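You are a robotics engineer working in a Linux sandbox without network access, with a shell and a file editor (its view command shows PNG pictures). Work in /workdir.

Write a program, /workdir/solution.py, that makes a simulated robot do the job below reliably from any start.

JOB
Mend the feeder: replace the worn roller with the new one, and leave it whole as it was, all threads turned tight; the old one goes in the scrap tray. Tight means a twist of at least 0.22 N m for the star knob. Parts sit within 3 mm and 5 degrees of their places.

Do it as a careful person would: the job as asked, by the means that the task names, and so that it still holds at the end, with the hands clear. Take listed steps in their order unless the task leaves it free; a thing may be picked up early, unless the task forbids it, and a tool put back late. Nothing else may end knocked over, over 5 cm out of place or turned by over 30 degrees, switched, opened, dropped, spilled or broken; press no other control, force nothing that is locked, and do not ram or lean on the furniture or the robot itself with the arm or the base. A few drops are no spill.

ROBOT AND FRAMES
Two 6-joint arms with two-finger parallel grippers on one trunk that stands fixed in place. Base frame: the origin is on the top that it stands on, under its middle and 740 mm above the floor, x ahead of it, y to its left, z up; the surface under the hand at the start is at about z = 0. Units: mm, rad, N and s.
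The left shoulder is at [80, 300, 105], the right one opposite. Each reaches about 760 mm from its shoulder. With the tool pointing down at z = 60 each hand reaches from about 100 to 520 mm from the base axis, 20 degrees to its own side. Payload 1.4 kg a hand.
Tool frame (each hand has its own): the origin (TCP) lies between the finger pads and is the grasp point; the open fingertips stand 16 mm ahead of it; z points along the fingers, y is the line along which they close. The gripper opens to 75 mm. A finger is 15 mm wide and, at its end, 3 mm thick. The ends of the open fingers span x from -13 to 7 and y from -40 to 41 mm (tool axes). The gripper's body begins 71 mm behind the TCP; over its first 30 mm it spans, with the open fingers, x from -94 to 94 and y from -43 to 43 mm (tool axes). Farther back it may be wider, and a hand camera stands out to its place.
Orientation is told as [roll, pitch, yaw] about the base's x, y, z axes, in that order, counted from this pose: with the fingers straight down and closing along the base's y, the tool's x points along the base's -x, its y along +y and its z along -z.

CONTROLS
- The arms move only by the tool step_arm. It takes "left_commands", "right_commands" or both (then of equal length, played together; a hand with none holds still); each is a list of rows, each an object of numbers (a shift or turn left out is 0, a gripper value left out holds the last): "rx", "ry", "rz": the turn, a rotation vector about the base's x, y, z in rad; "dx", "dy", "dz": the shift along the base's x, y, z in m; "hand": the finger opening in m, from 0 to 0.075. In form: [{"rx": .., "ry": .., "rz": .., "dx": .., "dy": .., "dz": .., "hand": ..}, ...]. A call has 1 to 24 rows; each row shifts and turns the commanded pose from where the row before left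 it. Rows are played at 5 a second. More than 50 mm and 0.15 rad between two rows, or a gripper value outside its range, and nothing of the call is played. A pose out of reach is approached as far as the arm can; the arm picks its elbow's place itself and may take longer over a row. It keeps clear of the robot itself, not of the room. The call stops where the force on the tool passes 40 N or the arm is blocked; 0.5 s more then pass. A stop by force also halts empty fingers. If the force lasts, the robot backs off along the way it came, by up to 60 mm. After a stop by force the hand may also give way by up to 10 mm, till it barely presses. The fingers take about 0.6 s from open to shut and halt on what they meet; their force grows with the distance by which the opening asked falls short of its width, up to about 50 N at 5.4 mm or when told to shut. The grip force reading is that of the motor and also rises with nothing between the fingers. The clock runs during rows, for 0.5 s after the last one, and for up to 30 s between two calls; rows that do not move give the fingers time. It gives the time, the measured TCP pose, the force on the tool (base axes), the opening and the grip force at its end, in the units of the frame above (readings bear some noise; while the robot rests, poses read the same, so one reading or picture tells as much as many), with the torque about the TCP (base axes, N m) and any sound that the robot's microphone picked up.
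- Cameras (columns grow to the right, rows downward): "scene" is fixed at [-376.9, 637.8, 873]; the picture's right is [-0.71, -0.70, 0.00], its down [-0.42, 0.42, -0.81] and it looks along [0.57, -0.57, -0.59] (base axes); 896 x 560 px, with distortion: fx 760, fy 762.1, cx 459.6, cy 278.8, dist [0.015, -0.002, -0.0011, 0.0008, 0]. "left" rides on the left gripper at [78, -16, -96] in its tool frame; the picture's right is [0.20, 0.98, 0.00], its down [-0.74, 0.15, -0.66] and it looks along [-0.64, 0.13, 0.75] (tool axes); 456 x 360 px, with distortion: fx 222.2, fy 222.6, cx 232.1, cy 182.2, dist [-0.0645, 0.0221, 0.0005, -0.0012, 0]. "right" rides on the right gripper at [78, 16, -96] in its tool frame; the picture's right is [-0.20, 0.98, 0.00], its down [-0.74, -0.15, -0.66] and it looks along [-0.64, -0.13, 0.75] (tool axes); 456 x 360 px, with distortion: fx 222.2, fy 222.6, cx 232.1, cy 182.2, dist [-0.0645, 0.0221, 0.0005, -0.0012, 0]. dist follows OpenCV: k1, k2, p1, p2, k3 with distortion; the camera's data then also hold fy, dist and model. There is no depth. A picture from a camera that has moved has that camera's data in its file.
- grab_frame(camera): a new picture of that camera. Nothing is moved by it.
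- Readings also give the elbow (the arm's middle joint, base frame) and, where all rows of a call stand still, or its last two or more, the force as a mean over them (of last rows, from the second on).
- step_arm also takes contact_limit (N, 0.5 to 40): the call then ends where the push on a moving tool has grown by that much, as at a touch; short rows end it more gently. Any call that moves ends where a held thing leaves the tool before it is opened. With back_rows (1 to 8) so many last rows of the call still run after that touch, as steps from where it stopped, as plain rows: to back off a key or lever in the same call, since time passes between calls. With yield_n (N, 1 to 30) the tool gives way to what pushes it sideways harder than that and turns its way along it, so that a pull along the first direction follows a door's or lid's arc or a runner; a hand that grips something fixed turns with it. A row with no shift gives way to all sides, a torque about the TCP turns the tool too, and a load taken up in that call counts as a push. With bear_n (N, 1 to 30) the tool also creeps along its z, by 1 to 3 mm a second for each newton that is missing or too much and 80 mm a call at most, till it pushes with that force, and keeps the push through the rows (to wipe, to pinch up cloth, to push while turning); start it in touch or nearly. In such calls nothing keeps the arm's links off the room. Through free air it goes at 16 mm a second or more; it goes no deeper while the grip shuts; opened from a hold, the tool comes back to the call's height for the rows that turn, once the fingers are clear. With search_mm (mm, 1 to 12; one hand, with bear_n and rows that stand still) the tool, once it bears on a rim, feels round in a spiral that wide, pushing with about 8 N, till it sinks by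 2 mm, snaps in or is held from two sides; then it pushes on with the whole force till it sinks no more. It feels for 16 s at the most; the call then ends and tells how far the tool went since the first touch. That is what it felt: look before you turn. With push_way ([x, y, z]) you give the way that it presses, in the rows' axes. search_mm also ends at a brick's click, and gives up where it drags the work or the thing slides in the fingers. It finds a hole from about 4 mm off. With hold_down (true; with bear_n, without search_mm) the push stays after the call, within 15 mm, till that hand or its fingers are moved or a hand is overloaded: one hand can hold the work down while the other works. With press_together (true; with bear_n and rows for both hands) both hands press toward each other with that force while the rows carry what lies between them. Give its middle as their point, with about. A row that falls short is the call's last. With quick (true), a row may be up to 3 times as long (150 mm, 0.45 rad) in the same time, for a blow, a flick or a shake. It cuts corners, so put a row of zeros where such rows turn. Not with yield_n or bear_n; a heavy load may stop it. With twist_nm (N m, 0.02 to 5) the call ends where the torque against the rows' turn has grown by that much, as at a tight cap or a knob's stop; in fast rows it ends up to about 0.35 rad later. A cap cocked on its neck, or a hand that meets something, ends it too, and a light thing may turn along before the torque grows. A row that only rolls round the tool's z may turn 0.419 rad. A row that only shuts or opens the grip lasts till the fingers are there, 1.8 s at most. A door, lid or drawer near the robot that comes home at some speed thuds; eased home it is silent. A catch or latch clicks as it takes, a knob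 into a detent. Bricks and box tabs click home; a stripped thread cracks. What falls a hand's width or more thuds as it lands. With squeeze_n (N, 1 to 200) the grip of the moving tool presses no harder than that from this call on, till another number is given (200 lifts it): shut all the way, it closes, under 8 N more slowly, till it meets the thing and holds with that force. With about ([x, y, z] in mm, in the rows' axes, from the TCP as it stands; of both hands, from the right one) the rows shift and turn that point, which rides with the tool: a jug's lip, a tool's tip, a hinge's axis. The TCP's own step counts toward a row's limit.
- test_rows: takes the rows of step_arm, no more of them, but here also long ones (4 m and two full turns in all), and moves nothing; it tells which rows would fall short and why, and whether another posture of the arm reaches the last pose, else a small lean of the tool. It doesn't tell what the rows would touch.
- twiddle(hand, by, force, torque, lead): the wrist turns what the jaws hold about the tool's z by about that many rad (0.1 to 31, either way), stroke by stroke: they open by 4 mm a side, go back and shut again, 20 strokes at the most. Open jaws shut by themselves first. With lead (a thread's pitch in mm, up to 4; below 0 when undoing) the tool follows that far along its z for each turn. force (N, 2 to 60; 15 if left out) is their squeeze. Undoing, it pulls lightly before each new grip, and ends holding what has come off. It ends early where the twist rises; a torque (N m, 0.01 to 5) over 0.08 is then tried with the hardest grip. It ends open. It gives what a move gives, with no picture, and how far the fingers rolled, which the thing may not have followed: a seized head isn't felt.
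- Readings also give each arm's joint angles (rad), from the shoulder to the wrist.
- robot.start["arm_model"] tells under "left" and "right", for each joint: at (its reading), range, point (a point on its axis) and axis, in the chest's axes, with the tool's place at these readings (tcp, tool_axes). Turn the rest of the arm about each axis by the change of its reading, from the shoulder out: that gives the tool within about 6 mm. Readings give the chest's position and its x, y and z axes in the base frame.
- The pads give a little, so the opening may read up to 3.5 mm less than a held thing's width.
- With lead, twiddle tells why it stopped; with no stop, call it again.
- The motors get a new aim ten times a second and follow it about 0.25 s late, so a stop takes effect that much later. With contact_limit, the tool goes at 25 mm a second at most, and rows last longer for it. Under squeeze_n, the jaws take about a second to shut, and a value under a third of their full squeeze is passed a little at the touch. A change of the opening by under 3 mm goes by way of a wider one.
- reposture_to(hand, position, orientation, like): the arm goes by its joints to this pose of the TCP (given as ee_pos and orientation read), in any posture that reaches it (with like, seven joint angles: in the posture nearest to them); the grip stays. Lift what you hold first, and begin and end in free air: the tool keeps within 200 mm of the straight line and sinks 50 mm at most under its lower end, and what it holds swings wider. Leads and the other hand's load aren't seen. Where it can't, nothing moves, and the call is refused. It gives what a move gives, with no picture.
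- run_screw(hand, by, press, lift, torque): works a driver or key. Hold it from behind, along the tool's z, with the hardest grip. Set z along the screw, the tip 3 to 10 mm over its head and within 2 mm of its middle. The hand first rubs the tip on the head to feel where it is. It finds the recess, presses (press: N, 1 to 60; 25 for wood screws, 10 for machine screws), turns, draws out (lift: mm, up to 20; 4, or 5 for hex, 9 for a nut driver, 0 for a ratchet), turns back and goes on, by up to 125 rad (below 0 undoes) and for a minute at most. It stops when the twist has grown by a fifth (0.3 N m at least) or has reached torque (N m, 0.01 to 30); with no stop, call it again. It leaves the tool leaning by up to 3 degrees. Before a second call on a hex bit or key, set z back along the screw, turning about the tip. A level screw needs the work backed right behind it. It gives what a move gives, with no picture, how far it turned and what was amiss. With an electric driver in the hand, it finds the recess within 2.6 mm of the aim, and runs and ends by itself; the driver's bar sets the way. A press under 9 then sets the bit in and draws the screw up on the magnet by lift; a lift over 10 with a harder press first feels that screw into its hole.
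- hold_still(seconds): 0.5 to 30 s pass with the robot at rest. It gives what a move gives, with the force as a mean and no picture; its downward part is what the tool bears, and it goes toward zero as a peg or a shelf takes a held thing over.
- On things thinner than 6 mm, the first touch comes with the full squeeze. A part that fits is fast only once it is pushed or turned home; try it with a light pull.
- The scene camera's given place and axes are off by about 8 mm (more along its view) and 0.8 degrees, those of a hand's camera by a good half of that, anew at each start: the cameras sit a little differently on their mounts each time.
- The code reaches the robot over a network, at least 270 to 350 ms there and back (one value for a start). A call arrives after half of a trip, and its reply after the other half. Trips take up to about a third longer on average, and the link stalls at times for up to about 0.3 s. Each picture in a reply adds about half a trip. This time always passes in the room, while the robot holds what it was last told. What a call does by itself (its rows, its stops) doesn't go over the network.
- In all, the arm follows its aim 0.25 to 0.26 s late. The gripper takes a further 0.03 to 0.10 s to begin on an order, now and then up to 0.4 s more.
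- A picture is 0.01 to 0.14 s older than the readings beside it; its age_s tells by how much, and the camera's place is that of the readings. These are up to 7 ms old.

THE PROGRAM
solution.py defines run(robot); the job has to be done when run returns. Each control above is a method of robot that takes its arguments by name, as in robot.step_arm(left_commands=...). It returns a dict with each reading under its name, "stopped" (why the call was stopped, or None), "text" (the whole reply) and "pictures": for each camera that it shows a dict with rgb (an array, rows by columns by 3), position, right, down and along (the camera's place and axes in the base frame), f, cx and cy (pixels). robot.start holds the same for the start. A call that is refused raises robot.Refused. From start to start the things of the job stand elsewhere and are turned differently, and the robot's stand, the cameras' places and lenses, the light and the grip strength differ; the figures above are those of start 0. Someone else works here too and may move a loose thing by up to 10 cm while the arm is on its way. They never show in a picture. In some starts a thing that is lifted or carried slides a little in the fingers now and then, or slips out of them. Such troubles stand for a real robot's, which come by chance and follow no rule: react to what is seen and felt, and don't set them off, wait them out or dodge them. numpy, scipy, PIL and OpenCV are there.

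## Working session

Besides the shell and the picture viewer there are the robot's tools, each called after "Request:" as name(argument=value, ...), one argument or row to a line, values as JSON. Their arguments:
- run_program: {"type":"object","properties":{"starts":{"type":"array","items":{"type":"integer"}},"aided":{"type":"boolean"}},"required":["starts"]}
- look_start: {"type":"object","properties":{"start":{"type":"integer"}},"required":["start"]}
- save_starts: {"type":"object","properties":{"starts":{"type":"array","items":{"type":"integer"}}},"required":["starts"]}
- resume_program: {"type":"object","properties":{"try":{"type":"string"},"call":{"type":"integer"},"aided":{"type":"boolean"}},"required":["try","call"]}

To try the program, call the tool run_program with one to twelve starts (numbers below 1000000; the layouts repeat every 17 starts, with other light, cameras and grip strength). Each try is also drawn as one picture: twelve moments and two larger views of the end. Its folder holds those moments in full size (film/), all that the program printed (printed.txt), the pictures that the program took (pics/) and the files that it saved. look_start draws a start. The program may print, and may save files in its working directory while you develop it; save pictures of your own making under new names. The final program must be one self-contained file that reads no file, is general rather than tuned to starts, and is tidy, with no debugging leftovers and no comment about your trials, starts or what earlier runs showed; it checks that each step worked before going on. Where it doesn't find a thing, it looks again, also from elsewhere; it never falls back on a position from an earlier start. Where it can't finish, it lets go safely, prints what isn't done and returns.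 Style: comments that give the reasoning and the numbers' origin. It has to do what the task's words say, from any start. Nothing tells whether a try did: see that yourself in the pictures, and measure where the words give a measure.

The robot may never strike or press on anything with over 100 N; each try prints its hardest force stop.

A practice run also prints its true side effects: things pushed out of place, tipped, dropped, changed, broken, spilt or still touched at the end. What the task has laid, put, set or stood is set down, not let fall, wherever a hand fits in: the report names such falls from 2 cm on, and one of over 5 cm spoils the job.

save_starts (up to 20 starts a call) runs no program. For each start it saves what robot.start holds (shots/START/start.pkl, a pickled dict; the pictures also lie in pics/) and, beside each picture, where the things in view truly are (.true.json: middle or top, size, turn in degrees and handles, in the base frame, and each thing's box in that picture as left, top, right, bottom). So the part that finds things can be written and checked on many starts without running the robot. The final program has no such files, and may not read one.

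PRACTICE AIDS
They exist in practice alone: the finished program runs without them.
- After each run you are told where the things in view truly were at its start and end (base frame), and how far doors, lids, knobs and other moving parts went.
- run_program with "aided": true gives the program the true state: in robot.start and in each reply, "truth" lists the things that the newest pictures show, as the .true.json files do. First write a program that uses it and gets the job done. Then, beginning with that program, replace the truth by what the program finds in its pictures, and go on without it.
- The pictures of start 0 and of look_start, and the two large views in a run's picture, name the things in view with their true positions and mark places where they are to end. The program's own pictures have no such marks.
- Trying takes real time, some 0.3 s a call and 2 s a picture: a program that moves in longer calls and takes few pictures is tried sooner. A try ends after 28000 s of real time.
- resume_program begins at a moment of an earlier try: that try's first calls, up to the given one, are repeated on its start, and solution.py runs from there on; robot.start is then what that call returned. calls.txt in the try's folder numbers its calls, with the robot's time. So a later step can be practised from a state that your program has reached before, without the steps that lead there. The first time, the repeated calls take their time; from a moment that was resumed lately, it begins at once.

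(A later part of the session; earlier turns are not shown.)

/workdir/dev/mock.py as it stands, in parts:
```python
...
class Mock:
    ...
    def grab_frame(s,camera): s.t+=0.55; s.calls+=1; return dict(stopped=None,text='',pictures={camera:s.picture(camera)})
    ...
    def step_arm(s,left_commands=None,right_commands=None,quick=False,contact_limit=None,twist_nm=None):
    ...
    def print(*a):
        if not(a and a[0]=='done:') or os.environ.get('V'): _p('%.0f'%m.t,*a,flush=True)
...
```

Request:
resume_program(
  try="026_start31",
  call=159,
  aided=true,
)

```text
start 31: the program ran to its end; ended at 421 s after 6 calls; force stops 0; side effects: unit roller1 is still touched; picture: runs/027_start31/film.png
truly, at the start (base frame, mm): rubber roller middle [370.0, 110.0, 43.0], turned -90.0 degrees; brass collar middle [370.0, 110.0, 73.0], turned -90.0 degrees; new roller middle [273.0, 200.0, 21.0], turned -72.0 degrees; brass collar middle [370.0, 50.0, 73.0], turned -90.0 degrees; rubber roller middle [370.0, -10.0, 43.0], turned -90.0 degrees; brass collar middle [370.0, -10.0, 73.0], turned -90.0 degrees; bridge bar middle [370.0, 50.0, 90.0], turned -90.0 degrees; star knob middle [370.0, 165.0, 110.0], turned -90.0 degrees; star knob middle [370.0, -65.0, 110.0], turned -90.0 degrees; worn roller middle [370.0, 50.0, 43.0], turned -90.0 degrees; scrap tray top [416.0, -234.0, 4.0], turned -66.0 degrees; scrap tray middle [416.0, -234.0, 18.0], turned -66.0 degrees; leaflet middle [667.0, 106.0, 133.0], turned -88.0 degrees; edge band roll middle [700.0, -450.0, 11.0], turned -65.0 degrees
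truly, at the end (base frame, mm): rubber roller middle [370.0, 110.0, 43.0], turned -90.0 degrees; brass collar middle [370.0, 110.0, 73.0], turned -90.0 degrees; new roller middle [370.0, 50.0, 43.0], turned 77.0 degrees; brass collar middle [313.0, 271.0, 9.0], turned -106.0 degrees; rubber roller middle [370.0, -10.0, 43.0], turned -90.0 degrees; brass collar middle [370.0, -10.0, 73.0], turned -90.0 degrees; bridge bar middle [235.0, 20.0, 7.0], turned -90.0 degrees; star knob middle [373.0, 254.0, 13.0], turned 29.0 degrees; worn roller middle [419.0, -234.0, 25.0], turned -136.0 degrees; scrap tray top [416.0, -234.0, 4.0], turned -66.0 degrees; scrap tray middle [416.0, -234.0, 18.0], turned -66.0 degrees; leaflet middle [667.0, 106.0, 133.0], turned -88.0 degrees
start [364.5, 40.0, 101.1] [-6.   5.7 71.6] F [0.2, -0.3, -0.2] M [0.25, 0.74, -0.06] w 47.1 60.3 stopped in row 15 (left hand): t 413.1
soft [364.7, 40.1, 101.0] [-6.   5.6 71.6] F [-1.5, 0.9, -0.6] M [0.04, 0.33, 0.08] w 47.8 10.1  t 414.7
down [364.4, 40.1, 99.9] [-6.4  6.  71.4] F [3.1, -0.4, 9.3] M [0.18, 0.37, -0.06] w 48.1 10.6  t 416.2
down [364.7, 39.7, 71.3] [-5.9  5.7 71.4] F [0.8, 0.3, 0.6] M [0.0, 0.07, 0.05] w 48.3 6.9  t 418.2
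down [364.9, 39.7, 64.1] [-6.3  5.7 71.3] F [2.9, -0.5, 6.3] M [0.15, 0.13, 0.04] w 48.3 7.1  t 419.7
hard [364.9, 39.7, 64.1] [-6.3  5.7 71.3] F [1.2, 0.0, 5.1] M [0.13, 0.07, 0.01] w 47.6 56.3  t 420.7
[{'name': 'new roller', 'centre': [370.0, 50.0, 43.0], 'size': [48.0, 48.0, 42.0], 'yaw': 77.0, 'tilt': 0, 'foot_top_z': [22.0, 64.0]}]
```

```bash
cd /workdir; cat dev/parts/70_scout.py
```

```text
# ---------------------------------------------------------------- moving about and looking

# Scores of a guess at a part's pose: right ones reach 0.4 to 0.9 in close pictures, wrong ones stay under 0.2.
SURE, LIKELY = 0.28, 0.1


class Scout:
    """Both arms and all cameras. Places count from the feeder: each camera is fitted to its outline."""

    def __init__(self, robot):
        self.link = Link(robot)
        self.arms = [Arm(self.link, side) for side in ("left", "right")]
        self.bench = Bench([arm.foot for arm in self.arms])
        self.first_views = {name: self.link.view(name, picture) for name, picture in robot.start["pictures"].items()}
        self.first_views["scene"].robot = self.own_parts()
        self.feeder_in_scene = None      # its place as the scene camera has it
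        self.working = None

    # -- moving

    def travel(self, arm, goal, width=None):
        """Goes to a place above the goal. One arm works at a time; the other waits off to its side."""
        if self.working not in (None, arm):
            self.rest(self.working)
        self.working = arm
        for _ in range(3):
            steps = self.bench.route(arm, goal, width)
            if steps is None:
                raise Trouble(f"the {arm.side} hand has no clear way to {np.round(goal[:3, 3])}")
            arm.anchor()
            if arm.drive(steps):
                return
            self.check_grip(arm)
            if not arm.fell_short:
                break
            if arm.too_near:
                away = (apply(arm.true(), arm.skin(arm.width()))[:, None] - self.bench.pillars).reshape(-1, 3) * [1, 1, 0]
                arm.move(shifted(arm.true(), 9 * unit(min(away, key=np.linalg.norm))))
        raise Trouble(f"the {arm.side} hand was stopped on its way")

    def rest(self, arm):
        heading = np.sign(arm.foot[1])
        self.travel(arm, tool_pose(arm.around(heading, 220, 175), heading))
        self.working = None

    def gaze(self, arm, place, swing=0.0, height=175):
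        """Puts the hand's camera where it sees a place in the part of its picture that the fingers leave free."""
        heading, distance = arm.heading(place), arm.distance(place)
        swing = np.copysign(max(abs(swing), min((200 - distance) / 70, 1.4)), swing)      # near the foot: from the side
        radius = np.clip(distance - 30 * np.cos(swing), 170, 350 + max(175 - height, 0))
        lean = np.clip(np.arctan2(distance - radius - 30, height + 65), 0, 0.6)
        self.travel(arm, arm.leaned(tool_pose(arm.around(heading, radius, height), heading + swing), lean),
                    None if arm.held else 75)

    # -- pictures

    def own_parts(self):
        return [item for arm in self.arms for item in arm.items() + arm.links()] + [POST]

    def scene(self):
        view = self.link.view("scene")
        view.robot = self.own_parts()
        return self.trued(view)

    def trued(self, view):
        """Shifts the scene camera by the error with which it sees the feeder."""
        if self.feeder_in_scene is not None:
            view.T = shifted(view.given, self.bench.frame.T[:3, 3] - self.feeder_in_scene)
        return view

    def look(self, arm, rough=False):
        """A picture from the hand, which also corrects what is known of the hand and of its load.
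        view.fixed tells whether the feeder was made out in it."""
        view = self.link.view(arm.side)
        self.check_grip(arm)
        view.fixed = self.bench.frame is not None and self.take_bearings(arm, view, rough)
        view.T = arm.true() @ arm.mount
        if arm.held:
            self.fit_held(arm, view)
        view.robot = self.own_parts()
        if arm.calibrated:
            self.bench.note(view, close=True)
        return view

    def take_bearings(self, arm, view, rough):
        rates = arm.settle_doubt()
        tool, spread, landmarks = arm.true(), rates @ arm.doubt @ rates.T, self.bench.landmarks()
        pivot, start = tool[:3, 3], np.zeros(6)

        def place_camera(twist):
            view.T = twist_pose(twist, pivot) @ tool @ arm.mount
            return self.bench.things() + arm.items(view.T @ inv(arm.mount))

        for _ in range(2 if rough else 0):
            # The apparent turn is shared out between a shift and a turn by how doubtful each of them is.
            turn = rough_turn(view, landmarks, place_camera(start), 80)
            sight = self.bench.frame.T[:3, 3] + 50 * UP - view.T[:3, 3]
            across = np.cross(sight, np.eye(3)).T / (sight @ sight)
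            effect = np.hstack([across, np.eye(3) + across @ np.cross(np.eye(3), view.T[:3, 3] - pivot).T])
            start = start + spread @ effect.T @ np.linalg.solve(effect @ spread @ effect.T, turn)
        for reaches in [(10, 8, 6, 4, 3, 2, 2)] if rough else [(5, 3, 2, 2), (10, 7, 5, 3, 2, 2)]:
            fit = align(view, landmarks, place_camera(start), pivot, spread, reaches, start, camera=True)
            fixed = fit.share > 0.55 and fit.count > 30
            if fixed:
                arm.learn(rates, twist_of(view.T @ inv(tool @ arm.mount), pivot), fit.info)
            if fixed or fit.count < 10:
                break
        return fixed

    def check_grip(self, arm):
        """The jaws are told to shut, so they close on whatever leaves them."""
        part = arm.held
        if part is None:
            return
        part.T = arm.true() @ arm.in_hand
        if arm.width() < arm.closed_to - 6:
            arm.held, part.state, part.fallen = None, "lost", True
            raise Trouble(f"the {part.name} slipped out of the fingers")

    def fit_held(self, arm, view):
        """Finds how the part lies in the fingers. It can slide in the pads' plane and turn in it."""
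        tool, part = arm.true(), arm.held
        others = self.bench.things() + gripper_items(tool, arm.width())
        axes = np.kron(np.eye(2), tool[:3, :3])

        def fitted(start, spread, reaches):
            item = Item("held", part.solids, tool @ twist_pose(start, GRIP_POINT) @ arm.settled_as)
            spread = axes @ np.diag(np.square(spread)) @ axes.T
            fit = align(view, [item], others + [item], apply(tool, GRIP_POINT), spread, reaches, step=1.5)
            return fit, inv(tool) @ item.T

        # The distance from the camera shows only in the outline's size, which glints falsify by 1 %. So
        # the part is kept near where it was, unless the picture plainly says that it has slid.
        fit, in_hand = fitted(np.zeros(6), [0.8, 0.4, 0.45, 0.002, 0.008, 0.01], (6, 4, 3, 2, 2))
        moved = np.linalg.norm(apply(in_hand, part.kind.middle) - apply(arm.settled_as, part.kind.middle))
        if fit.share < 0.6 or moved > 2.2:
            tries = [(fitted(np.array([x, 0, z, 0, turn, 0]), [3, 0.4, 3, 0.002, 0.03, 0.01], (8, 6, 4, 3, 2, 2)), turn)
                     for x, z in ((0, 0), (-6, 0), (6, 0), (0, 6), (-6, 6), (6, 6), (0, 12)) for turn in (-0.2, 0, 0.2)]
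            (slid_fit, slid), _ = max(tries, key=lambda found: found[0][0].count * (1 - abs(found[1])))
            if slid_fit.count >= (fit.count if moved > 2.2 else 1.3 * fit.count + 6) and slid_fit.share > 0.55:
                fit, in_hand, arm.settled_as = slid_fit, slid, slid
        arm.in_hand, part.T = in_hand, tool @ in_hand

    # -- getting to know the place

    def spot_feeder(self, view, levels=(0.0,)):
        T = feeder_in(view, levels)
        if T is not None:
            self.bench.set_feeder(upright(T[:3, 3] * [1, 1, 0], yaw_of(T)))
        return T

    def find_feeder(self):
        """Sends the arms to their sides and looks for the feeder: with the scene camera, else with the hands."""
        for arm in self.arms:
            arm.move(shifted(arm.true(), max(175 - arm.true()[2, 3], 0) * UP))      # the hands start lower than the knobs
            self.rest(arm)
        for view in (self.scene(), self.first_views["scene"]):
            T = self.spot_feeder(view, (0, -30, 30))
            if T is not None:
                self.feeder_in_scene = T[:3, 3]
                return
        for arm in self.arms:
            for heading in np.radians([0, -35, -70]) * np.sign(arm.foot[1]):
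                self.gaze(arm, arm.around(heading, 320, 0))
                if self.spot_feeder(self.look(arm)) is not None:
                    return
        raise Trouble("the feeder was not found")

    def calibrate(self, arm):
        """Fits the hand's camera to its fingers, then the arm's errors to the feeder, seen from three sides."""
        shots = [(self.first_views[arm.side], 75.0)]
        for swing in (0.0, 0.8, -0.8):
            for width in (30, 75):
                arm.grip(width)
                shots.append((self.link.view(arm.side), arm.width()))
            mount, share = fit_mount(shots, arm.mount, arm.side == "right")
            if share > 0.5:
                break
            self.gaze(arm, self.bench.frame.T[:3, 3], swing)      # another background for the black fingers
        arm.mount, views = mount, []
        for y, swing in ((0, 0.0), (70, 0.8), (-70, -0.8), (-70, 0.4), (70, -0.4), (0, 0.0), (0, 0.6), (0, -0.6)):
            self.gaze(arm, apply(self.bench.frame.T, [0, y, 0]), swing)
            view = self.look(arm, rough=len(views) < 1)
            if not view.fixed and not views and not any(other.calibrated for other in self.arms):
                self.spot_feeder(view)      # it is not where it seemed to be from afar
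            views += [view] if view.fixed else []
            if len(views) == 3:
                break
        if not views:
            raise Trouble(f"the {arm.side} hand's camera does not make out the feeder")
        arm.calibrated = True
        return views

    # -- the loose things

    def weigh(self, part, T, views, shift):
        """Fits a guess to the pictures. Gives how well their colours and edges bear it out, and the fitted
        pose. A wrong height shows in the second picture, since the guess may no longer shift there."""
        item, scores = Item(part.name, part.solids, T), []
        for view in views:
            others = self.bench.things(part) + view.robot
            fit = refine(view, item, others, (10, 7, 5, 3, 2, 2) if shift > 2 else (4, 3, 2), shift, 0.7)
            sight, match = judge(view, part.kind, item.T, others)
            scores.append(match * np.sqrt(fit.share * fit.least) if sight > 0.12 else 0.1)
            shift = min(shift, 1.5) if sight > 0.12 else shift
        return np.mean(scores), item.T

    def locate(self, part, views, least):
        """Whether the pictures show the part, wherever it has got to; if so, notes it there. One that has
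        slipped may be back on its shaft, on the plate or the bar, or in the tray."""
        bench, kind, last = self.bench, part.kind, None if part.T is None else part.kind.footing(part.T) * [1, 1, 0]
        levels = [0.0] + [TRAY_FLOOR] * (part.fallen or kind is WORN) + [PLATE_TOP, KNOB_SEAT] * part.fallen
        tops, found = bench.tops(part), [(*self.weigh(part, T, views, 0.7), T) for T in part.perches()] if part.fallen else []
        for view in views:
            others = bench.things(part) + view.robot
            for place in patches(view, kind, others, levels, last):
                if place[2] == 0 or abs(bench.at(tops, place) - place[2]) < 3.5:
                    found += [(*self.weigh(part, T, views, 5.0), None) for T in guesses(view, kind, others, place, 0.25)
                              if last is None or bench.bears(tops, kind, T)]

        def belief(guess):
            """The leaflet's drawings look like the parts, so it counts against a guess to be far from the last place."""
            far = 0 if last is None else min(max(np.linalg.norm(guess[1][:2, 3] - last[:2]) - 100, 0) / 1200, 0.25)
            return guess[0] - 0.03 * (tilt_of(guess[1]) > 0.3) - far

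        if not found or belief(max(found, key=belief)) < least:
            return False
        _, T, perch = max(found, key=belief)
        if perch is not None and np.isclose(perch[2, 3], part.seat[2, 3]):
            T = perch
        if kind is BAR and T[:3, 0] @ part.T[:3, 0] < 0:
            T = T @ upright((0, 0, 0), np.pi)
        part.T, part.state = T, "loose" if perch is None or kind is KNOB else "seated"
        return True

    def inspect(self, part):
        """Only close pictures from two sides tell for sure how a part lies, and on what."""
        arm = min(self.arms, key=lambda arm: abs(arm.distance(part.middle()) - 300) + 100 * (arm is not self.working))
        if not arm.calibrated:
            self.calibrate(arm)
        place, views = part.middle(), []
        for swing in (0.8, -0.8):
            self.gaze(arm, place, swing, min(place[2] + 75 + part.kind.size[0], 175))
            views.append(self.look(arm))
        return self.locate(part, views, SURE)

    def lookouts(self, last):
        """Pictures of ever more of the bench: around the last place first, and now and then the scene's."""
        if self.working and last is not None:
            self.gaze(self.working, last)
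            yield self.look(self.working)
        last = self.bench.frame.T[:3, 3] if last is None else last
        stations = [(arm, arm.around(heading, distance, 0)) for arm in self.arms
                    for heading in np.radians([-75, -50, -25, 0, 25, 50, 75]) for distance in (150, 360)]
        stations.sort(key=lambda station: np.linalg.norm(station[1] - last) + 150 * (station[0] is not self.working))
        for count, (arm, place) in enumerate(stations):
            if count % 4 == 0:
                yield self.scene()
            if not arm.calibrated:
                self.calibrate(arm)
            self.gaze(arm, place, 0.01 * (-1) ** (count // 2))
            yield self.look(arm)

    def search(self, part, views=()):
        """Finds a part that is lost or has not been seen yet, in the pictures at hand or in new ones. At the
        start a plain sighting will do: the hand looks again before it grips."""
        last = part.T
        if last is None and any(self.locate(part, [view], SURE) and part.standing() for view in views):
            return
        part.T, part.state = last, "lost"
        for view in chain(views, self.lookouts(None if last is None else part.middle())):
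            if self.locate(part, [view], LIKELY) and self.inspect(part):
                return
            part.T, part.state = last, "lost"
        raise Trouble(f"the {part.name} was not found")

    def confirm(self, part, view):
        """Whether a close picture shows a loose part at its place; if so, corrects that."""
        score, T = self.weigh(part, part.T, [view], 5.0)
        # A bar that has moved along by one or two of its holes still suits most of its old outline.
        rivals = [T @ pose(None, [x, 0, 0]) for x in (-117, -58, 58, 117) if part.kind is BAR]
        there = score > SURE and all(self.weigh(part, rival, [view], 5.0)[0] < score + 0.05 for rival in rivals)
        if there:
            part.T = T
        return there

    def track(self, part, view):
        """The same, but a part that is not there is searched for."""
        there = self.confirm(part, view)
        if not there:
            self.search(part, [view])
        return there
```

```bash
cd /workdir; cat dev/parts/85_knob.py dev/parts/90_job.py
```

```text
# ---------------------------------------------------------------- the star knobs

LOBE = np.pi / 3
# Openings (mm): clear of the lobes (38 across); 20 N on the flats between them (32.5 across); full force.
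CLEAR, LIGHT, FIRM = 48, 30, 0
FAST, SLOW = np.radians(18), np.radians(7.5)      # a row's turn
TIGHT = 0.36      # N m over the wrist's own friction: the 0.22 that is asked for, and room for the reading's errors


class Winder:
    """Turns a knob on its stud with one hand, stroke by stroke. Yaws count from the arm's heading and
    stay within +-half; over 0 undoes. The hand follows the thread's pitch."""

    def __init__(self, arm, knob, lean, half):
        self.arm, self.knob, self.lean, self.half = arm, knob, lean, half
        self.heading, self.hold = arm.heading(knob.seat[:3, 3]), hold_on(KNOB, 0, lean)

    def knob_at(self, yaw, z):
        return upright(np.r_[self.knob.seat[:2, 3], z], self.heading + yaw)

    def height(self):
        return self.knob.T[2, 3]

    def yaw(self):
        return wrap(yaw_of(self.arm.true()) - self.heading)

    def feasible(self):
        """The pads put up with 2 degrees of lean in a stroke; a knob that is put on does not."""
        return (self.arm.reaches(self.knob_at(0.45, STUD_TOP + 4) @ self.hold, 0.07) and
                all(self.arm.reaches(self.knob_at(yaw, THREAD_TOP) @ self.hold, spare=0.035)
                    for yaw in np.linspace(-self.half, self.half, 5)))

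    def sweep(self, start, end, pace, width, pitch=0.0):
        count = int(np.ceil(abs(end - start) / pace - 0.05))
        return [(self.arm.as_read(self.knob_at(yaw, self.height() + pitch * (yaw - start) / (2 * np.pi)) @ self.hold), width)
                for yaw in np.linspace(start, end, max(count, 1) + 1)[1:]]

    def turned(self, start):
        """Books the turn that the knob has made with the fingers."""
        end = self.yaw()
        self.knob.T = self.knob_at(end, self.height() + PITCH * (end - start) / (2 * np.pi))

    def stroke(self, way, width, pace, **stop):
        """Opens, swings back to the farthest pair of flats, shuts and turns. False if it was stopped."""
        now, flats = self.yaw(), wrap(yaw_of(self.knob.T) - self.heading)
        start = flats - way * LOBE * np.floor((way * flats + self.half) / LOBE + 0.15)
        back = self.sweep(now, start, np.radians(22.5), CLEAR)
        # The arm trails its rows by 0.25 s: two rows at rest let it arrive, two more let the fingers shut.
        regrip = self.sweep(now, now, pace, CLEAR) + back + back[-1:] * 2 + [(back[-1][0], width)] * 2
        turn = self.sweep(start, way * self.half, pace, width, PITCH)
        if len(regrip + turn) > 24:
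            self.arm.drive(regrip, quick=True)
            regrip = []
        done = self.arm.drive(regrip + turn, quick=True, **stop)
        if self.arm.width() < 26:
            raise Trouble(f"the fingers missed the {self.knob.name}")
        self.turned(start)
        return done

    def pulls_off(self):
        """A pull of 16 mm, about 13 N: on the thread the hand rises by 1 or 2 mm, else nearly all the way."""
        before = self.arm.true()
        self.arm.press(shifted(before, 16 * UP), 8)
        if self.arm.true()[2, 3] - before[2, 3] > 5:
            return True
        self.arm.press(before, 16)
        return False

    def twist(self):
        return self.arm.get("ft_torque")[2]

    def wring(self, goal):
        """Goes on in steps of 5 degrees (about 0.1 N m each) till the twist reads the goal."""
        start = yaw = self.yaw()
        while self.twist() < goal and yaw > max(-self.half - 0.3, start - 0.9):
            yaw -= np.radians(5)
            self.arm.drive(self.sweep(yaw, yaw, SLOW, FIRM) * 3)
        self.turned(start)
        return self.twist() >= goal


class Fitter(Handler):
    """Takes the knobs off and puts them on."""

    def winder(self, knob):
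        """The nearest arm that can turn the knob, with the longest stroke and the least lean."""
        for arm in sorted(self.arms, key=lambda arm: arm.distance(knob.seat[:3, 3])):
            for half, lean in [(half, lean) for half in np.radians([90, 60, 30]) for lean in (0, 0.09, 0.17, 0.26, 0.35)]:
                winder = Winder(arm, knob, lean, half)
                if winder.feasible():
                    if arm.calibrated:
                        return winder
                    self.calibrate(arm)      # its reach is known only then
                    return self.winder(knob)
        raise Trouble(f"no hand can turn the {knob.name}")

    def sight_knob(self, winder):
        """Finds how the lobes stand, and how high the knob is on its stud."""
        arm, knob = winder.arm, winder.knob
        view, others, best = self.look(arm), self.bench.things(knob) + arm.items(), (0.3, knob.T)
        for turn in (0, LOBE / 3, -LOBE / 3):
            trial = Item(knob.name, knob.solids, knob.T @ upright((0, 0, 0), turn))
            fit = refine(view, trial, others, (5, 4, 3, 2), shift=0.5, rise=1.0, turn=0.3)
            best = max(best, (fit.share, trial.T), key=lambda found: found[0])
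        knob.T = winder.knob_at(yaw_of(best[1]) - winder.heading, knob.T[2, 3])
        return best[1][2, 3]

    def straddle(self, winder, way):
        """Brings the open fingers down beside the knob, at the start of a stroke."""
        goal = winder.knob_at(-way * (winder.half - 0.3), winder.height()) @ winder.hold
        self.travel(winder.arm, goal, CLEAR + 6)
        self.look(winder.arm)
        self.lower(winder.arm, goal)
        self.sight_knob(winder)
        self.steer(winder.arm, goal, 1.2)

    def wind(self, winder, way, width, pace, **stop):
        done = winder.stroke(way, width, pace, **stop)
        if winder.arm.width() > 33.8:      # the pads lie on the lobes, so the knob's turn is not the hand's
            self.sight_knob(winder)
        return done

    def unscrew(self, knob):
        """Ends with the knob in the hand. From 0.6 turns before the thread's end each stroke ends in a pull."""
        winder = self.winder(knob)
        arm, per_stroke = winder.arm, PITCH * winder.half / np.pi
        self.straddle(winder, 1)
        self.wind(winder, 1, FIRM, 1.6 * SLOW)
        while winder.height() < THREAD_TOP + 4 * PITCH:
            near_end = winder.height() + per_stroke > THREAD_TOP - 1.0 * PITCH
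            self.wind(winder, 1, FIRM if near_end else LIGHT, FAST)
            in_hand, width = inv(arm.true()) @ knob.T, arm.width()
            if near_end and winder.pulls_off():
                arm.hold(knob, pose(in_hand[:3, :3], inv(winder.hold)[:3, 3]), width)
                self.look(arm)
                return
        raise Trouble(f"the {knob.name} does not come off")

    def start_thread(self, winder):
        """Sets the held knob on the stud and turns it in under a light push, till a pull cannot lift it."""
        arm, knob = winder.arm, winder.knob
        _, T = self.carry(arm, [self.stud(winder)])
        for attempt in range(3):
            self.line_up(arm, T)
            pushed = shifted(T, (THREAD_TOP - 5 - T[2, 3]) * UP)
            arm.press(pushed @ inv(arm.in_hand), 3)
            if attempt:
                self.feel_around(arm, pushed)
            start = winder.yaw()
            arm.drive([(arm.as_read(pushed @ upright((0, 0, 0), -turn) @ inv(arm.in_hand)), None)
                       for turn in np.arange(SLOW, start + winder.half + 0.01, SLOW)], twist_nm=0.25)
            self.check_grip(arm)
            if not winder.pulls_off():
                arm.held, knob.state = None, "seated"
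                knob.T = winder.knob_at(yaw_of(knob.T) - winder.heading,
                                        THREAD_TOP - 0.4 + PITCH * (winder.yaw() - start) / (2 * np.pi))
                return
            self.travel(arm, T @ inv(arm.in_hand))
        raise Trouble(f"the {knob.name} does not take the thread")

    @staticmethod
    def stud(winder):
        return Target(winder.knob.seat[:3, 3], winder.heading + 0.45 + LOBE * np.arange(6), guided=STUD_TOP + 4)

    def screw_on(self, knob):
        winder = self.winder(knob)
        arm, per_stroke, friction = winder.arm, PITCH * winder.half / np.pi, [0.07]
        if knob.state == "seated":
            self.straddle(winder, -1)
        else:
            self.fetch(knob, lambda arm: [self.stud(winder)], [arm], [winder.lean])
            self.start_thread(winder)
        while winder.height() > KNOB_SEAT - 3 * PITCH:
            # A fast stroke would overrun the stop on torque, so the last 0.3 turns and more are slow.
            if winder.height() - per_stroke > KNOB_SEAT + 0.3 * PITCH:
                free = self.wind(winder, -1, LIGHT, FAST, twist_nm=0.3)
            else:
                free = self.wind(winder, -1, FIRM, SLOW, twist_nm=0.2)
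            if free and winder.twist() < np.median(friction) + 0.2:
                friction.append(winder.twist())
            elif winder.wring(np.median(friction) + TIGHT):
                arm.press(arm.true())
                arm.grip(CLEAR + 6)
                knob.T = shifted(knob.T, max(KNOB_SEAT - winder.height(), 0) * UP)
                if max(winder.height(), self.sight_knob(winder)) < KNOB_SEAT + 2:
                    return
                self.unscrew(knob)
                raise Trouble(f"the {knob.name} jammed before it met the bar")
        raise Trouble(f"the {knob.name} does not get tight")


# ---------------------------------------------------------------- the job

class Job(Fitter):

    def __init__(self, robot):
        super().__init__(robot)
        self.new, self.tray = Part("new roller", ROLLER, stops=ROLLER_STOPS), Part("scrap tray", TRAY)
        self.worn = self.collar = None

    def survey(self):
        """Finds the feeder, its worn roller, the new one, the tray, and the bare bench between them."""
        bench = self.bench
        if bench.frame is None:
            self.find_feeder()
        arm = min(self.arms, key=lambda arm: arm.distance(bench.frame.T[:3, 3]))
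        arm.doubt_feeder(bench.frame.T, 0.06)
        views = self.calibrate(arm)
        shaft = self.worn_shaft(views)
        # The scene camera put the feeder up to 40 mm off. The arm has measured by how much.
        motion = arm.shed_error()
        bench.set_feeder(motion @ bench.frame.T)
        self.collar, self.new.seat = bench.collars[shaft], bench.rollers[shaft].seat
        self.worn = bench.parts[shaft] = Part("worn roller", WORN, self.new.seat, ROLLER_STOPS)
        bench.parts += [self.new, self.tray]
        for view in views:
            view.T = motion @ view.T
            for item in view.robot:
                item.T = motion @ item.T
        views += [self.scene(), self.trued(self.first_views["scene"])]
        for view in views:
            bench.note(view, close=False)
        for part in (self.new, self.tray):
            if part.state == "lost":
                self.search(part, views)

    def worn_shaft(self, views):
        """The sound rollers are blue; the worn one is not."""
        blue = [[] for _ in SHAFTS]
        for view in views:
            pixels, _ = cells(view, 2)
            _, seen, pairs = cast(view, self.bench.things() + view.robot, pixels)
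            for values, roller in zip(blue, self.bench.rollers):
                values += list(suits(sample(view.colour, pixels[seen == pairs.index((roller, roller.solids[0]))]), "blue"))
        shares = np.array([np.mean(values) if len(values) > 20 else np.nan for values in blue])
        if (shares < 0.3).sum() != 1:
            raise Trouble("the worn roller cannot be told from the others")
        return int(np.nanargmin(shares))

    def holder(self):
        return next((arm for arm in self.arms if arm.held), None)

    def take_off(self, part):
        """Off the feeder and onto a free place of the bench. What falls on the way is picked up again."""
        for _ in range(8):
            if part.state == "lost":
                self.search(part)
            elif part.state == "held":
                self.park(self.holder())
            elif part.state == "seated" and part.kind is KNOB:
                self.unscrew(part)
            elif part.state == "seated" or part.fallen:
                self.fetch(part, lambda arm: self.parking(part, [arm]))
            else:
                return
        raise Trouble(f"the {part.name} does not stay where it is put")

    def in_tray(self, _arm=None):
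        """Places on the tray's floor that leave room for the fingers, the middle first."""
        return [Target(apply(self.tray.T, [x, y, TRAY_FLOOR])) for x, y in ((0, 0), (18, 18), (18, -18), (-18, 18), (-18, -18))]

    def scrapped(self):
        return (self.worn.state == self.tray.state == "loose"
                and np.abs(apply(inv(self.tray.T), self.worn.middle())[:2]).max() < 50)

    def scrap(self, part):
        for thing in (self.tray, part):
            if thing.state == "lost":
                self.search(thing)
        if self.scrapped():
            return
        arm = self.fetch(part, self.in_tray)
        for _ in range(4):
            _, T = self.carry(arm, self.in_tray())
            was = self.tray.T
            if self.track(self.tray, self.look(arm)):
                self.put(arm, shifted(T, (self.tray.T - was)[:3, 3] * [1, 1, 0]))
                break
        if not self.scrapped():
            raise Trouble("the worn roller is not seen in the tray")

    def put_on(self, part):
        if part.state == "lost":
            self.search(part)
        if part.kind is KNOB:
            self.screw_on(part)
        elif not part.home():
            self.insert(self.fetch(part, lambda arm: [seat_of(part)]))

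    def let_loose(self):
        """After a trouble: notes what has left the fingers, and opens those that are shut on something fixed."""
        for arm in self.arms:
            try:
                if arm.held:
                    self.check_grip(arm)
            except Trouble as trouble:
                print(trouble)
            if not arm.held and arm.width() < 70 and (arm.width() < 5 or arm.get("finger_force") > 5):
                arm.press(arm.true())
                arm.grip(max(arm.width() + 18, CLEAR))

    def see_through(self, step, *parts):
        """Each step goes on from whatever state it finds, so after a trouble it is simply begun again."""
        for tries_left in range(5, -1, -1):
            try:
                return step(*parts)
            except (Trouble, ArithmeticError, ValueError, cv2.error) as trouble:      # the last three: a fit without data
                print(trouble)
                self.let_loose()
                if not tries_left:
                    raise Trouble(trouble) from None

    def withdraw(self):
        """Sets down what is still held and takes the hands away."""
        if self.holder():
            self.see_through(lambda: self.holder() and self.park(self.holder()))
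        if self.working:
            self.see_through(self.rest, self.working)

    def steps(self):
        knobs, bar = self.bench.knobs[::-1], self.bench.bar
        steps = [(f"take off the {part.name}", self.take_off, part) for part in knobs + [bar, self.collar]]
        steps.append(("put the worn roller in the scrap tray", self.scrap, self.worn))
        return steps + [(f"put on the {part.name}", self.put_on, part) for part in [self.new, self.collar, bar] + knobs[::-1]]


def run(robot):
    job, left = Job(robot), [("mend the feeder", None, None)]
    try:
        job.see_through(job.survey)
        left = job.steps()
        while left:
            job.see_through(*left[0][1:])
            print("done:", left.pop(0)[0])
    except Trouble as trouble:
        print(f"giving up, as {trouble}; not done:", ", ".join(text for text, _, _ in left))
    try:
        job.withdraw()
    except Trouble as trouble:
        print("the hands are not clear:", trouble)
```

```bash
cd /workdir; cat dev/parts/60_bench.py
```

```text
# ---------------------------------------------------------------- what stands where

class Part(Item):
    """A thing of the job. Its state is "seated" (on its shaft or studs), "loose" (at rest at T), "held" or
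    "lost". stops are the heights of its underside at which it can stay on its shaft or studs; at the
    last one it meets them."""

    def __init__(self, name, kind, seat=None, stops=(0.0,)):
        super().__init__(name, kind.solids, seat)
        self.kind, self.seat, self.stops, self.entry = kind, seat, stops, stops[-1]
        self.state = "lost" if seat is None else "seated"
        self.fallen = False      # from a slip till a hand has set it down again

    def middle(self):
        return apply(self.T, self.kind.middle)

    def standing(self):
        return tilt_of(self.T) < 0.3

    def home(self):
        return self.state == "seated" and abs(self.T[2, 3] - self.seat[2, 3]) < 2.5

    def perches(self):
        """The poses in which it may have dropped back onto its shaft or studs."""
        turns = np.array([0, 1, -1]) * KNOB.period / 3 if self.kind is KNOB else [0.0]
        return [upright(np.r_[self.seat[:2, 3], z], yaw_of(self.seat) + turn) for z in self.stops for turn in turns]


class Bench:
    """The known things, and maps of the bench top: where it has been seen bare, and how high things are."""

    CELL, CORNER = 3.0, np.array([-150.0, -810.0])
    GRID = np.dstack([*np.meshgrid(np.arange(300) * CELL - 150, np.arange(540) * CELL - 810), np.zeros((540, 300))])

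    def __init__(self, feet):
        self.pillars = np.array(feet + [np.zeros(3)])      # the arms' feet and the post between them, 45 mm in radius
        self.from_robot = np.linalg.norm(self.GRID[:, :, None] - self.pillars, axis=3).min(2)
        self.frame, self.bar, self.rollers, self.collars, self.knobs, self.parts = None, None, [], [], [], []
        self.bare, self.once_bare = np.zeros((2,) + self.GRID.shape[:2], bool)
        self.met = []      # tool poses on the way to which the hand met something

    def set_feeder(self, T):
        """Takes the feeder to stand at T, whole."""
        self.frame = Item("feeder", FRAME, T)
        self.rollers = [Part("roller", ROLLER, T @ seat, ROLLER_STOPS) for seat in ROLLER_SEATS]
        self.collars = [Part("collar", COLLAR, T @ seat, (COLLAR_SEAT, SHAFT_TOP)) for seat in COLLAR_SEATS]
        self.bar = Part("bar", BAR, T @ BAR_SEATS[0], (BAR_SEAT, SHAFT_TOP, STUD_TOP))
        self.knobs = [Part(f"{side} knob", KNOB, T @ seat, (THREAD_TOP, STUD_TOP))
                      for side, seat in zip(("right", "left"), KNOB_SEATS)]
        self.parts = self.rollers + self.collars + [self.bar] + self.knobs

    def things(self, but=None):
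        present = [part for part in self.parts if part.state in ("seated", "loose") and part is not but]
        return present + ([self.frame] if self.frame else [])

    def landmarks(self):
        """What the cameras take their bearings from: the feeder's parts whose outline is exact."""
        return [self.frame] + [p for p in self.parts if p.home() and p.kind in (ROLLER, BAR)]

    def at(self, chart, points):
        index = np.rint((points[..., :2] - self.CORNER) / self.CELL).astype(int)
        return chart[np.clip(index[..., 1], 0, chart.shape[0] - 1), np.clip(index[..., 0], 0, chart.shape[1] - 1)]

    def note(self, view, close):
        """Marks the bench as bare where a picture shows it so. A close picture also takes the mark
        back where it shows something, 12 mm wide or more, that no known thing accounts for."""
        pixels = view.project(self.GRID)
        shown = view.inside(pixels) & ((self.GRID - view.T[:3, 3]) @ view.T[:3, 2] > 50)
        plain = np.zeros(shown.shape, np.float32)
        plain[shown] = suits(sample(view.colour, pixels[shown]), "bench")
        coarse, shape = cells(view, 6)
        covered = widen((cast(view, self.things() + view.robot, coarse)[1] >= 0).reshape(shape), 1)
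        shown[shown] = sample(covered.astype(np.float32), (pixels[shown] + 0.5) / 6 - 0.5) < 0.3
        self.bare |= shown & (cv2.medianBlur(plain, 5) > 0.4)
        self.once_bare |= self.bare
        if close:
            strange = shown & (plain < 0.03) & (np.linalg.norm(self.GRID - view.T[:3, 3], axis=2) < 300)
            self.bare &= cv2.morphologyEx(strange.astype(np.uint8), cv2.MORPH_OPEN, np.ones((4, 4))) == 0

    def behind(self):
        """The far side of the feeder, where the leaflet stands."""
        return apply(inv(self.frame.T), self.GRID)[..., 0] > 50

    def tops(self, but=None):
        """For each cell, the height of the known things."""
        top = np.zeros(self.bare.shape, np.float32)
        shapes = [apply(item.T, solid.points) for item in self.things(but) for solid in item.solids]
        for points in sorted(shapes, key=lambda points: points[:, 2].max()):
            outline_cells = cv2.convexHull(np.rint((points[:, :2] - self.CORNER) / self.CELL).astype(np.int32))
            cv2.fillConvexPoly(top, outline_cells, float(points[:, 2].max()))
        return top

    def bears(self, tops, kind, T):
        """Whether a thing could rest at T: on what is under it, and with its core sunk into nothing."""
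        points, middle = apply(T, kind.skin), apply(T, kind.middle)
        under = self.at(tops, middle + 0.6 * (points - middle))
        return abs(under.max() - points[:, 2].min()) < 3.5

    def heights(self, but=None, margin=3.0):
        """For each cell, the height to stay above."""
        top = self.tops(but)
        if self.frame:
            # Whatever hides the bench on the far side is taken to rise as steeply as a leaflet on its stand.
            unknown = self.behind() & ~self.once_bare & (top == 0)
            top = np.maximum(top, 2 * self.CELL * cv2.distanceTransform(unknown.astype(np.uint8), cv2.DIST_L2, 3) - 30)
        size = 2 * int(round(margin / self.CELL)) + 1
        return np.where(self.from_robot < 55, 500, cv2.dilate(top, cv2.getStructuringElement(cv2.MORPH_ELLIPSE, (size, size))))

    def clearance(self, heights, points):
        return (points[:, 2] - self.at(heights, points)).min()

    def elbow_room(self, part):
        """For each cell, how far it is to the nearest place that is not free for the part."""
        free = self.bare & (self.heights(part, 0) == 0)
        return self.CELL * cv2.distanceTransform(free.astype(np.uint8), cv2.DIST_L2, 5)

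    def fits(self, room, kind, places, yaw, gap=28.0):
        """Whether a part may stand at the places, with a gap around it for the open fingers."""
        half = (kind.size[0] - kind.size[1]) / 2
        spine = np.linspace(-half, half, 13)[:, None] * [np.cos(yaw), np.sin(yaw), 0]
        return self.at(room, places[..., None, :] + spine).min(-1) >= kind.size[1] / 2 + gap

    def mishaps(self, tool):
        """How often the hand has met something on its way to about this pose."""
        return sum(np.linalg.norm((tool - met)[:2, 3]) < 25 and abs(wrap(yaw_of(tool) - yaw_of(met))) < 0.5 for met in self.met)

    def spots(self, part, arms):
        """Free places (place, yaw) for a part within easy reach of the arms, the nearest first."""
        room, places = self.elbow_room(part), self.GRID[::5, ::5][~self.behind()[::5, ::5]]
        far, near = np.max([arm.distance(places) for arm in arms], axis=0), self.at(self.from_robot, places)
        keep = (near > 170) & (far < 430)
        for met in self.met:
            keep &= np.linalg.norm((places - met[:3, 3])[:, :2], axis=1) > 45
        cost = (np.linalg.norm((places - part.middle())[:, :2], axis=1)
                + 1.5 * (np.maximum(far - 330, 0) + np.maximum(240 - near, 0)))
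        places, cost = places[keep], cost[keep]
        found = []
        for turn in np.radians([0, 30, -30, 60, -60, 90]) if part.kind is BAR else [0.0]:
            yaw = yaw_of(part.T) + turn
            fitting = np.flatnonzero(self.fits(room, part.kind, places, yaw))
            found += [(cost[k] + 100 * abs(turn), places[k], yaw) for k in fitting]
        chosen = []
        for _, place, yaw in sorted(found, key=lambda entry: entry[0]):
            if all(np.linalg.norm(place - other) > 40 or yaw != turned_to for other, turned_to in chosen):
                chosen.append((place, yaw))
                if len(chosen) == 12:
                    break
        return chosen

    def ways_out(self, part):
        """Places to which a part on the bench can slide in a straight line, those with the most room first."""
        heights, points = self.heights(part, 0), apply(part.T, part.kind.skin)
        room = self.CELL * cv2.distanceTransform((self.once_bare & (heights == 0)).astype(np.uint8), cv2.DIST_L2, 5)
        worth = np.minimum(self.from_robot, 240) + np.minimum(room, 80)
        ways = [rot(angle * UP) @ [length, 0, 0] for angle in np.arange(0, 6.28, np.pi / 8) for length in (50, 100)]
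        places = [part.T[:3, 3] + way for way in ways
                  if not any(self.at(heights, points + share * way).any() for share in (0.2, 0.4, 0.6, 0.8, 1.0, 1.1))]
        return sorted((place for place in places if self.at(worth, place) > self.at(worth, part.T[:3, 3]) + 20),
                      key=lambda place: -self.at(worth, place))

    def route(self, arm, goal, width):
        """Steps that lead straight up, around the arm's foot and to a place above the goal, no higher
        than it takes to clear everything by 12 mm. A loose roller may stand anywhere, unseen."""
        start, heights = arm.true(), np.maximum(self.heights(margin=12), ROLLER.size[2])
        body = arm.skin(max(arm.width(), width or 0))
        pivot = arm.in_hand[:3, 3] if arm.held else None
        if arm.held:
            body = np.vstack([body, apply(arm.in_hand, arm.held.kind.skin)])
        ends, tilts = [], []
        for share, T in enumerate((start, goal)):
            heading = arm.heading(T[:3, 3])
            ends.append([heading, arm.distance(T[:3, 3]), T[2, 3], wrap(yaw_of(T) - heading), share])
            tilts.append(rot(-yaw_of(T) * UP) @ T[:3, :3])
        legs, tilt = np.repeat(ends, 2, axis=0), rotvec(tilts[1] @ tilts[0].T)
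        if np.abs(legs[2] - legs[1])[[0, 3]].sum() > 0.5:
            legs[1:3, 1] = np.maximum(legs[1:3, 1], TURNING_ROOM)
        stations, path = [legs[0]], []
        for a, b in zip(legs, legs[1:]):
            change = b - a
            way = np.hypot(change[0] * max(a[1], b[1]), change[1])
            count = max(way / 28, (abs(change[0] + change[3]) + change[4] * np.linalg.norm(tilt)) / 0.135, change[4])
            stations += list(np.linspace(a, b, int(np.ceil(count)) + 1)[1:])
        for heading, distance, z, roll, share in stations:
            T = pose(rot((heading + roll) * UP) @ rot(share * tilt) @ tilts[0], arm.around(heading, distance, z))
            for _ in range(8):
                lean = arm.least_lean(arm.as_read(T), pivot=pivot)[0]
                if lean == np.inf:
                    return None
                lack = 12 - self.clearance(heights, apply(arm.leaned(T, lean, pivot), body))
                if lack < 2:
                    break
                # What is too high to get over is the robot itself, and that is passed farther out.
                T = shifted(T, lack * UP if lack < 150 else arm.around(heading, 12, 0) - arm.foot)
            path.append(T)
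        levels = np.array([T[2, 3] for T in path])
        path = [arm.as_read(shifted(T, (levels[max(k - 1, 0):k + 2].max() - T[2, 3]) * UP)) for k, T in enumerate(path)]
        # The tool trails its command, so it waits a row at the top before it goes sideways.
        return arm.line(arm.read(), path[0], 20) + [(T, width) for T in path]
```

```bash
cd /workdir; cat > solution.py <<'E'
import numpy as np
def show(tag,r):
    print(tag,r['left_ee_pos'],np.degrees(r['left_orientation']).round(1),'F',r['left_contact_force'],'M',r['left_ft_torque'],'w',r['left_width'],r['left_finger_force'],(r['stopped'] or '')[:30], 't',r['t'])
def run(robot):
    show('start',robot.start)
    show('up',robot.step_arm(left_commands=[{'dz':0.01}]*4,contact_limit=30))
    show('up',robot.step_arm(left_commands=[{'dz':0.01}]*2,contact_limit=30))
    show('soft',robot.step_arm(left_commands=[{'hand':0.0}],squeeze_n=6))
    for k in range(2):
        show('up',robot.step_arm(left_commands=[{'dz':0.005}]*3,contact_limit=20))
        r=robot.grab_frame(camera='left'); print([t for t in r['truth'] if t['name']=='new roller'])
    show('hard',robot.step_arm(left_commands=[{'hand':0.0}],squeeze_n=200))
    r=robot.grab_frame(camera='left'); print([t for t in r['truth'] if t['name']=='new roller'])
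E
```

```text
(no output)
```

Request:
resume_program(
  try="026_start31",
  call=159,
  aided=true,
)

```text
start 31: the program ran to its end; ended at 425 s after 9 calls; force stops 0; side effects: unit roller1 is still touched; picture: runs/028_start31/film.png
truly, at the start (base frame, mm): rubber roller middle [370.0, 110.0, 43.0], turned -90.0 degrees; brass collar middle [370.0, 110.0, 73.0], turned -90.0 degrees; new roller middle [273.0, 200.0, 21.0], turned -72.0 degrees; brass collar middle [370.0, 50.0, 73.0], turned -90.0 degrees; rubber roller middle [370.0, -10.0, 43.0], turned -90.0 degrees; brass collar middle [370.0, -10.0, 73.0], turned -90.0 degrees; bridge bar middle [370.0, 50.0, 90.0], turned -90.0 degrees; star knob middle [370.0, 165.0, 110.0], turned -90.0 degrees; star knob middle [370.0, -65.0, 110.0], turned -90.0 degrees; worn roller middle [370.0, 50.0, 43.0], turned -90.0 degrees; scrap tray top [416.0, -234.0, 4.0], turned -66.0 degrees; scrap tray middle [416.0, -234.0, 18.0], turned -66.0 degrees; leaflet middle [667.0, 106.0, 133.0], turned -88.0 degrees; edge band roll middle [700.0, -450.0, 11.0], turned -65.0 degrees
truly, at the end (base frame, mm): rubber roller middle [370.0, 110.0, 43.0], turned -90.0 degrees; brass collar middle [370.0, 110.0, 73.0], turned -90.0 degrees; new roller middle [369.0, 51.0, 166.0], turned 77.0 degrees; brass collar middle [313.0, 271.0, 9.0], turned -106.0 degrees; rubber roller middle [370.0, -10.0, 43.0], turned -90.0 degrees; brass collar middle [370.0, -10.0, 73.0], turned -90.0 degrees; bridge bar middle [235.0, 20.0, 7.0], turned -90.0 degrees; star knob middle [373.0, 254.0, 13.0], turned 29.0 degrees; worn roller middle [419.0, -234.0, 25.0], turned -136.0 degrees; scrap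 tray top [416.0, -234.0, 4.0], turned -66.0 degrees; leaflet middle [667.0, 106.0, 133.0], turned -88.0 degrees; scrap tray middle [416.0, -234.0, 18.0], turned -66.0 degrees
start [364.5, 40.0, 101.1] [-6.   5.7 71.6] F [0.2, -0.3, -0.2] M [0.25, 0.74, -0.06] w 47.1 60.3 stopped in row 15 (left hand): t 413.1
up [364.1, 40.4, 132.9] [-5.4  5.2 71.4] F [1.7, 0.3, -1.9] M [-0.09, -0.06, 0.05] w 47.1 60.0  t 415.6
up [362.2, 41.9, 157.1] [-5.5  5.2 71.3] F [-3.0, 1.8, -4.3] M [-0.07, -0.04, 0.0] w 47.1 60.2  t 417.3
soft [362.7, 41.9, 157.9] [-5.5  5.2 71.2] F [-3.0, 1.4, -2.5] M [-0.02, -0.02, 0.06] w 47.8 9.6  t 418.7
up [363.1, 41.4, 172.6] [-5.6  5.2 71.1] F [-1.7, 1.7, -2.6] M [-0.07, -0.03, 0.02] w 47.8 9.8  t 420.1
[{'name': 'new roller', 'centre': [368.0, 51.0, 150.0], 'size': [48.0, 48.0, 42.0], 'yaw': 77.0, 'tilt': 1, 'foot_top_z': [129.0, 172.0]}]
up [363.6, 41.0, 187.9] [-5.7  5.3 71.1] F [-4.1, 2.5, -3.2] M [-0.02, -0.02, 0.01] w 47.8 9.8  t 422.0
[{'name': 'new roller', 'centre': [369.0, 51.0, 166.0], 'size': [48.0, 48.0, 42.0], 'yaw': 77.0, 'tilt': 1, 'foot_top_z': [145.0, 188.0]}]
hard [363.5, 41.1, 187.9] [-5.6  5.2 71.1] F [-4.1, 1.9, -3.9] M [-0.08, -0.03, -0.05] w 47.1 56.3  t 424.0
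[{'name': 'new roller', 'centre': [369.0, 51.0, 166.0], 'size': [48.0, 48.0, 42.0], 'yaw': 77.0, 'tilt': 1, 'foot_top_z': [145.0, 188.0]}]
```

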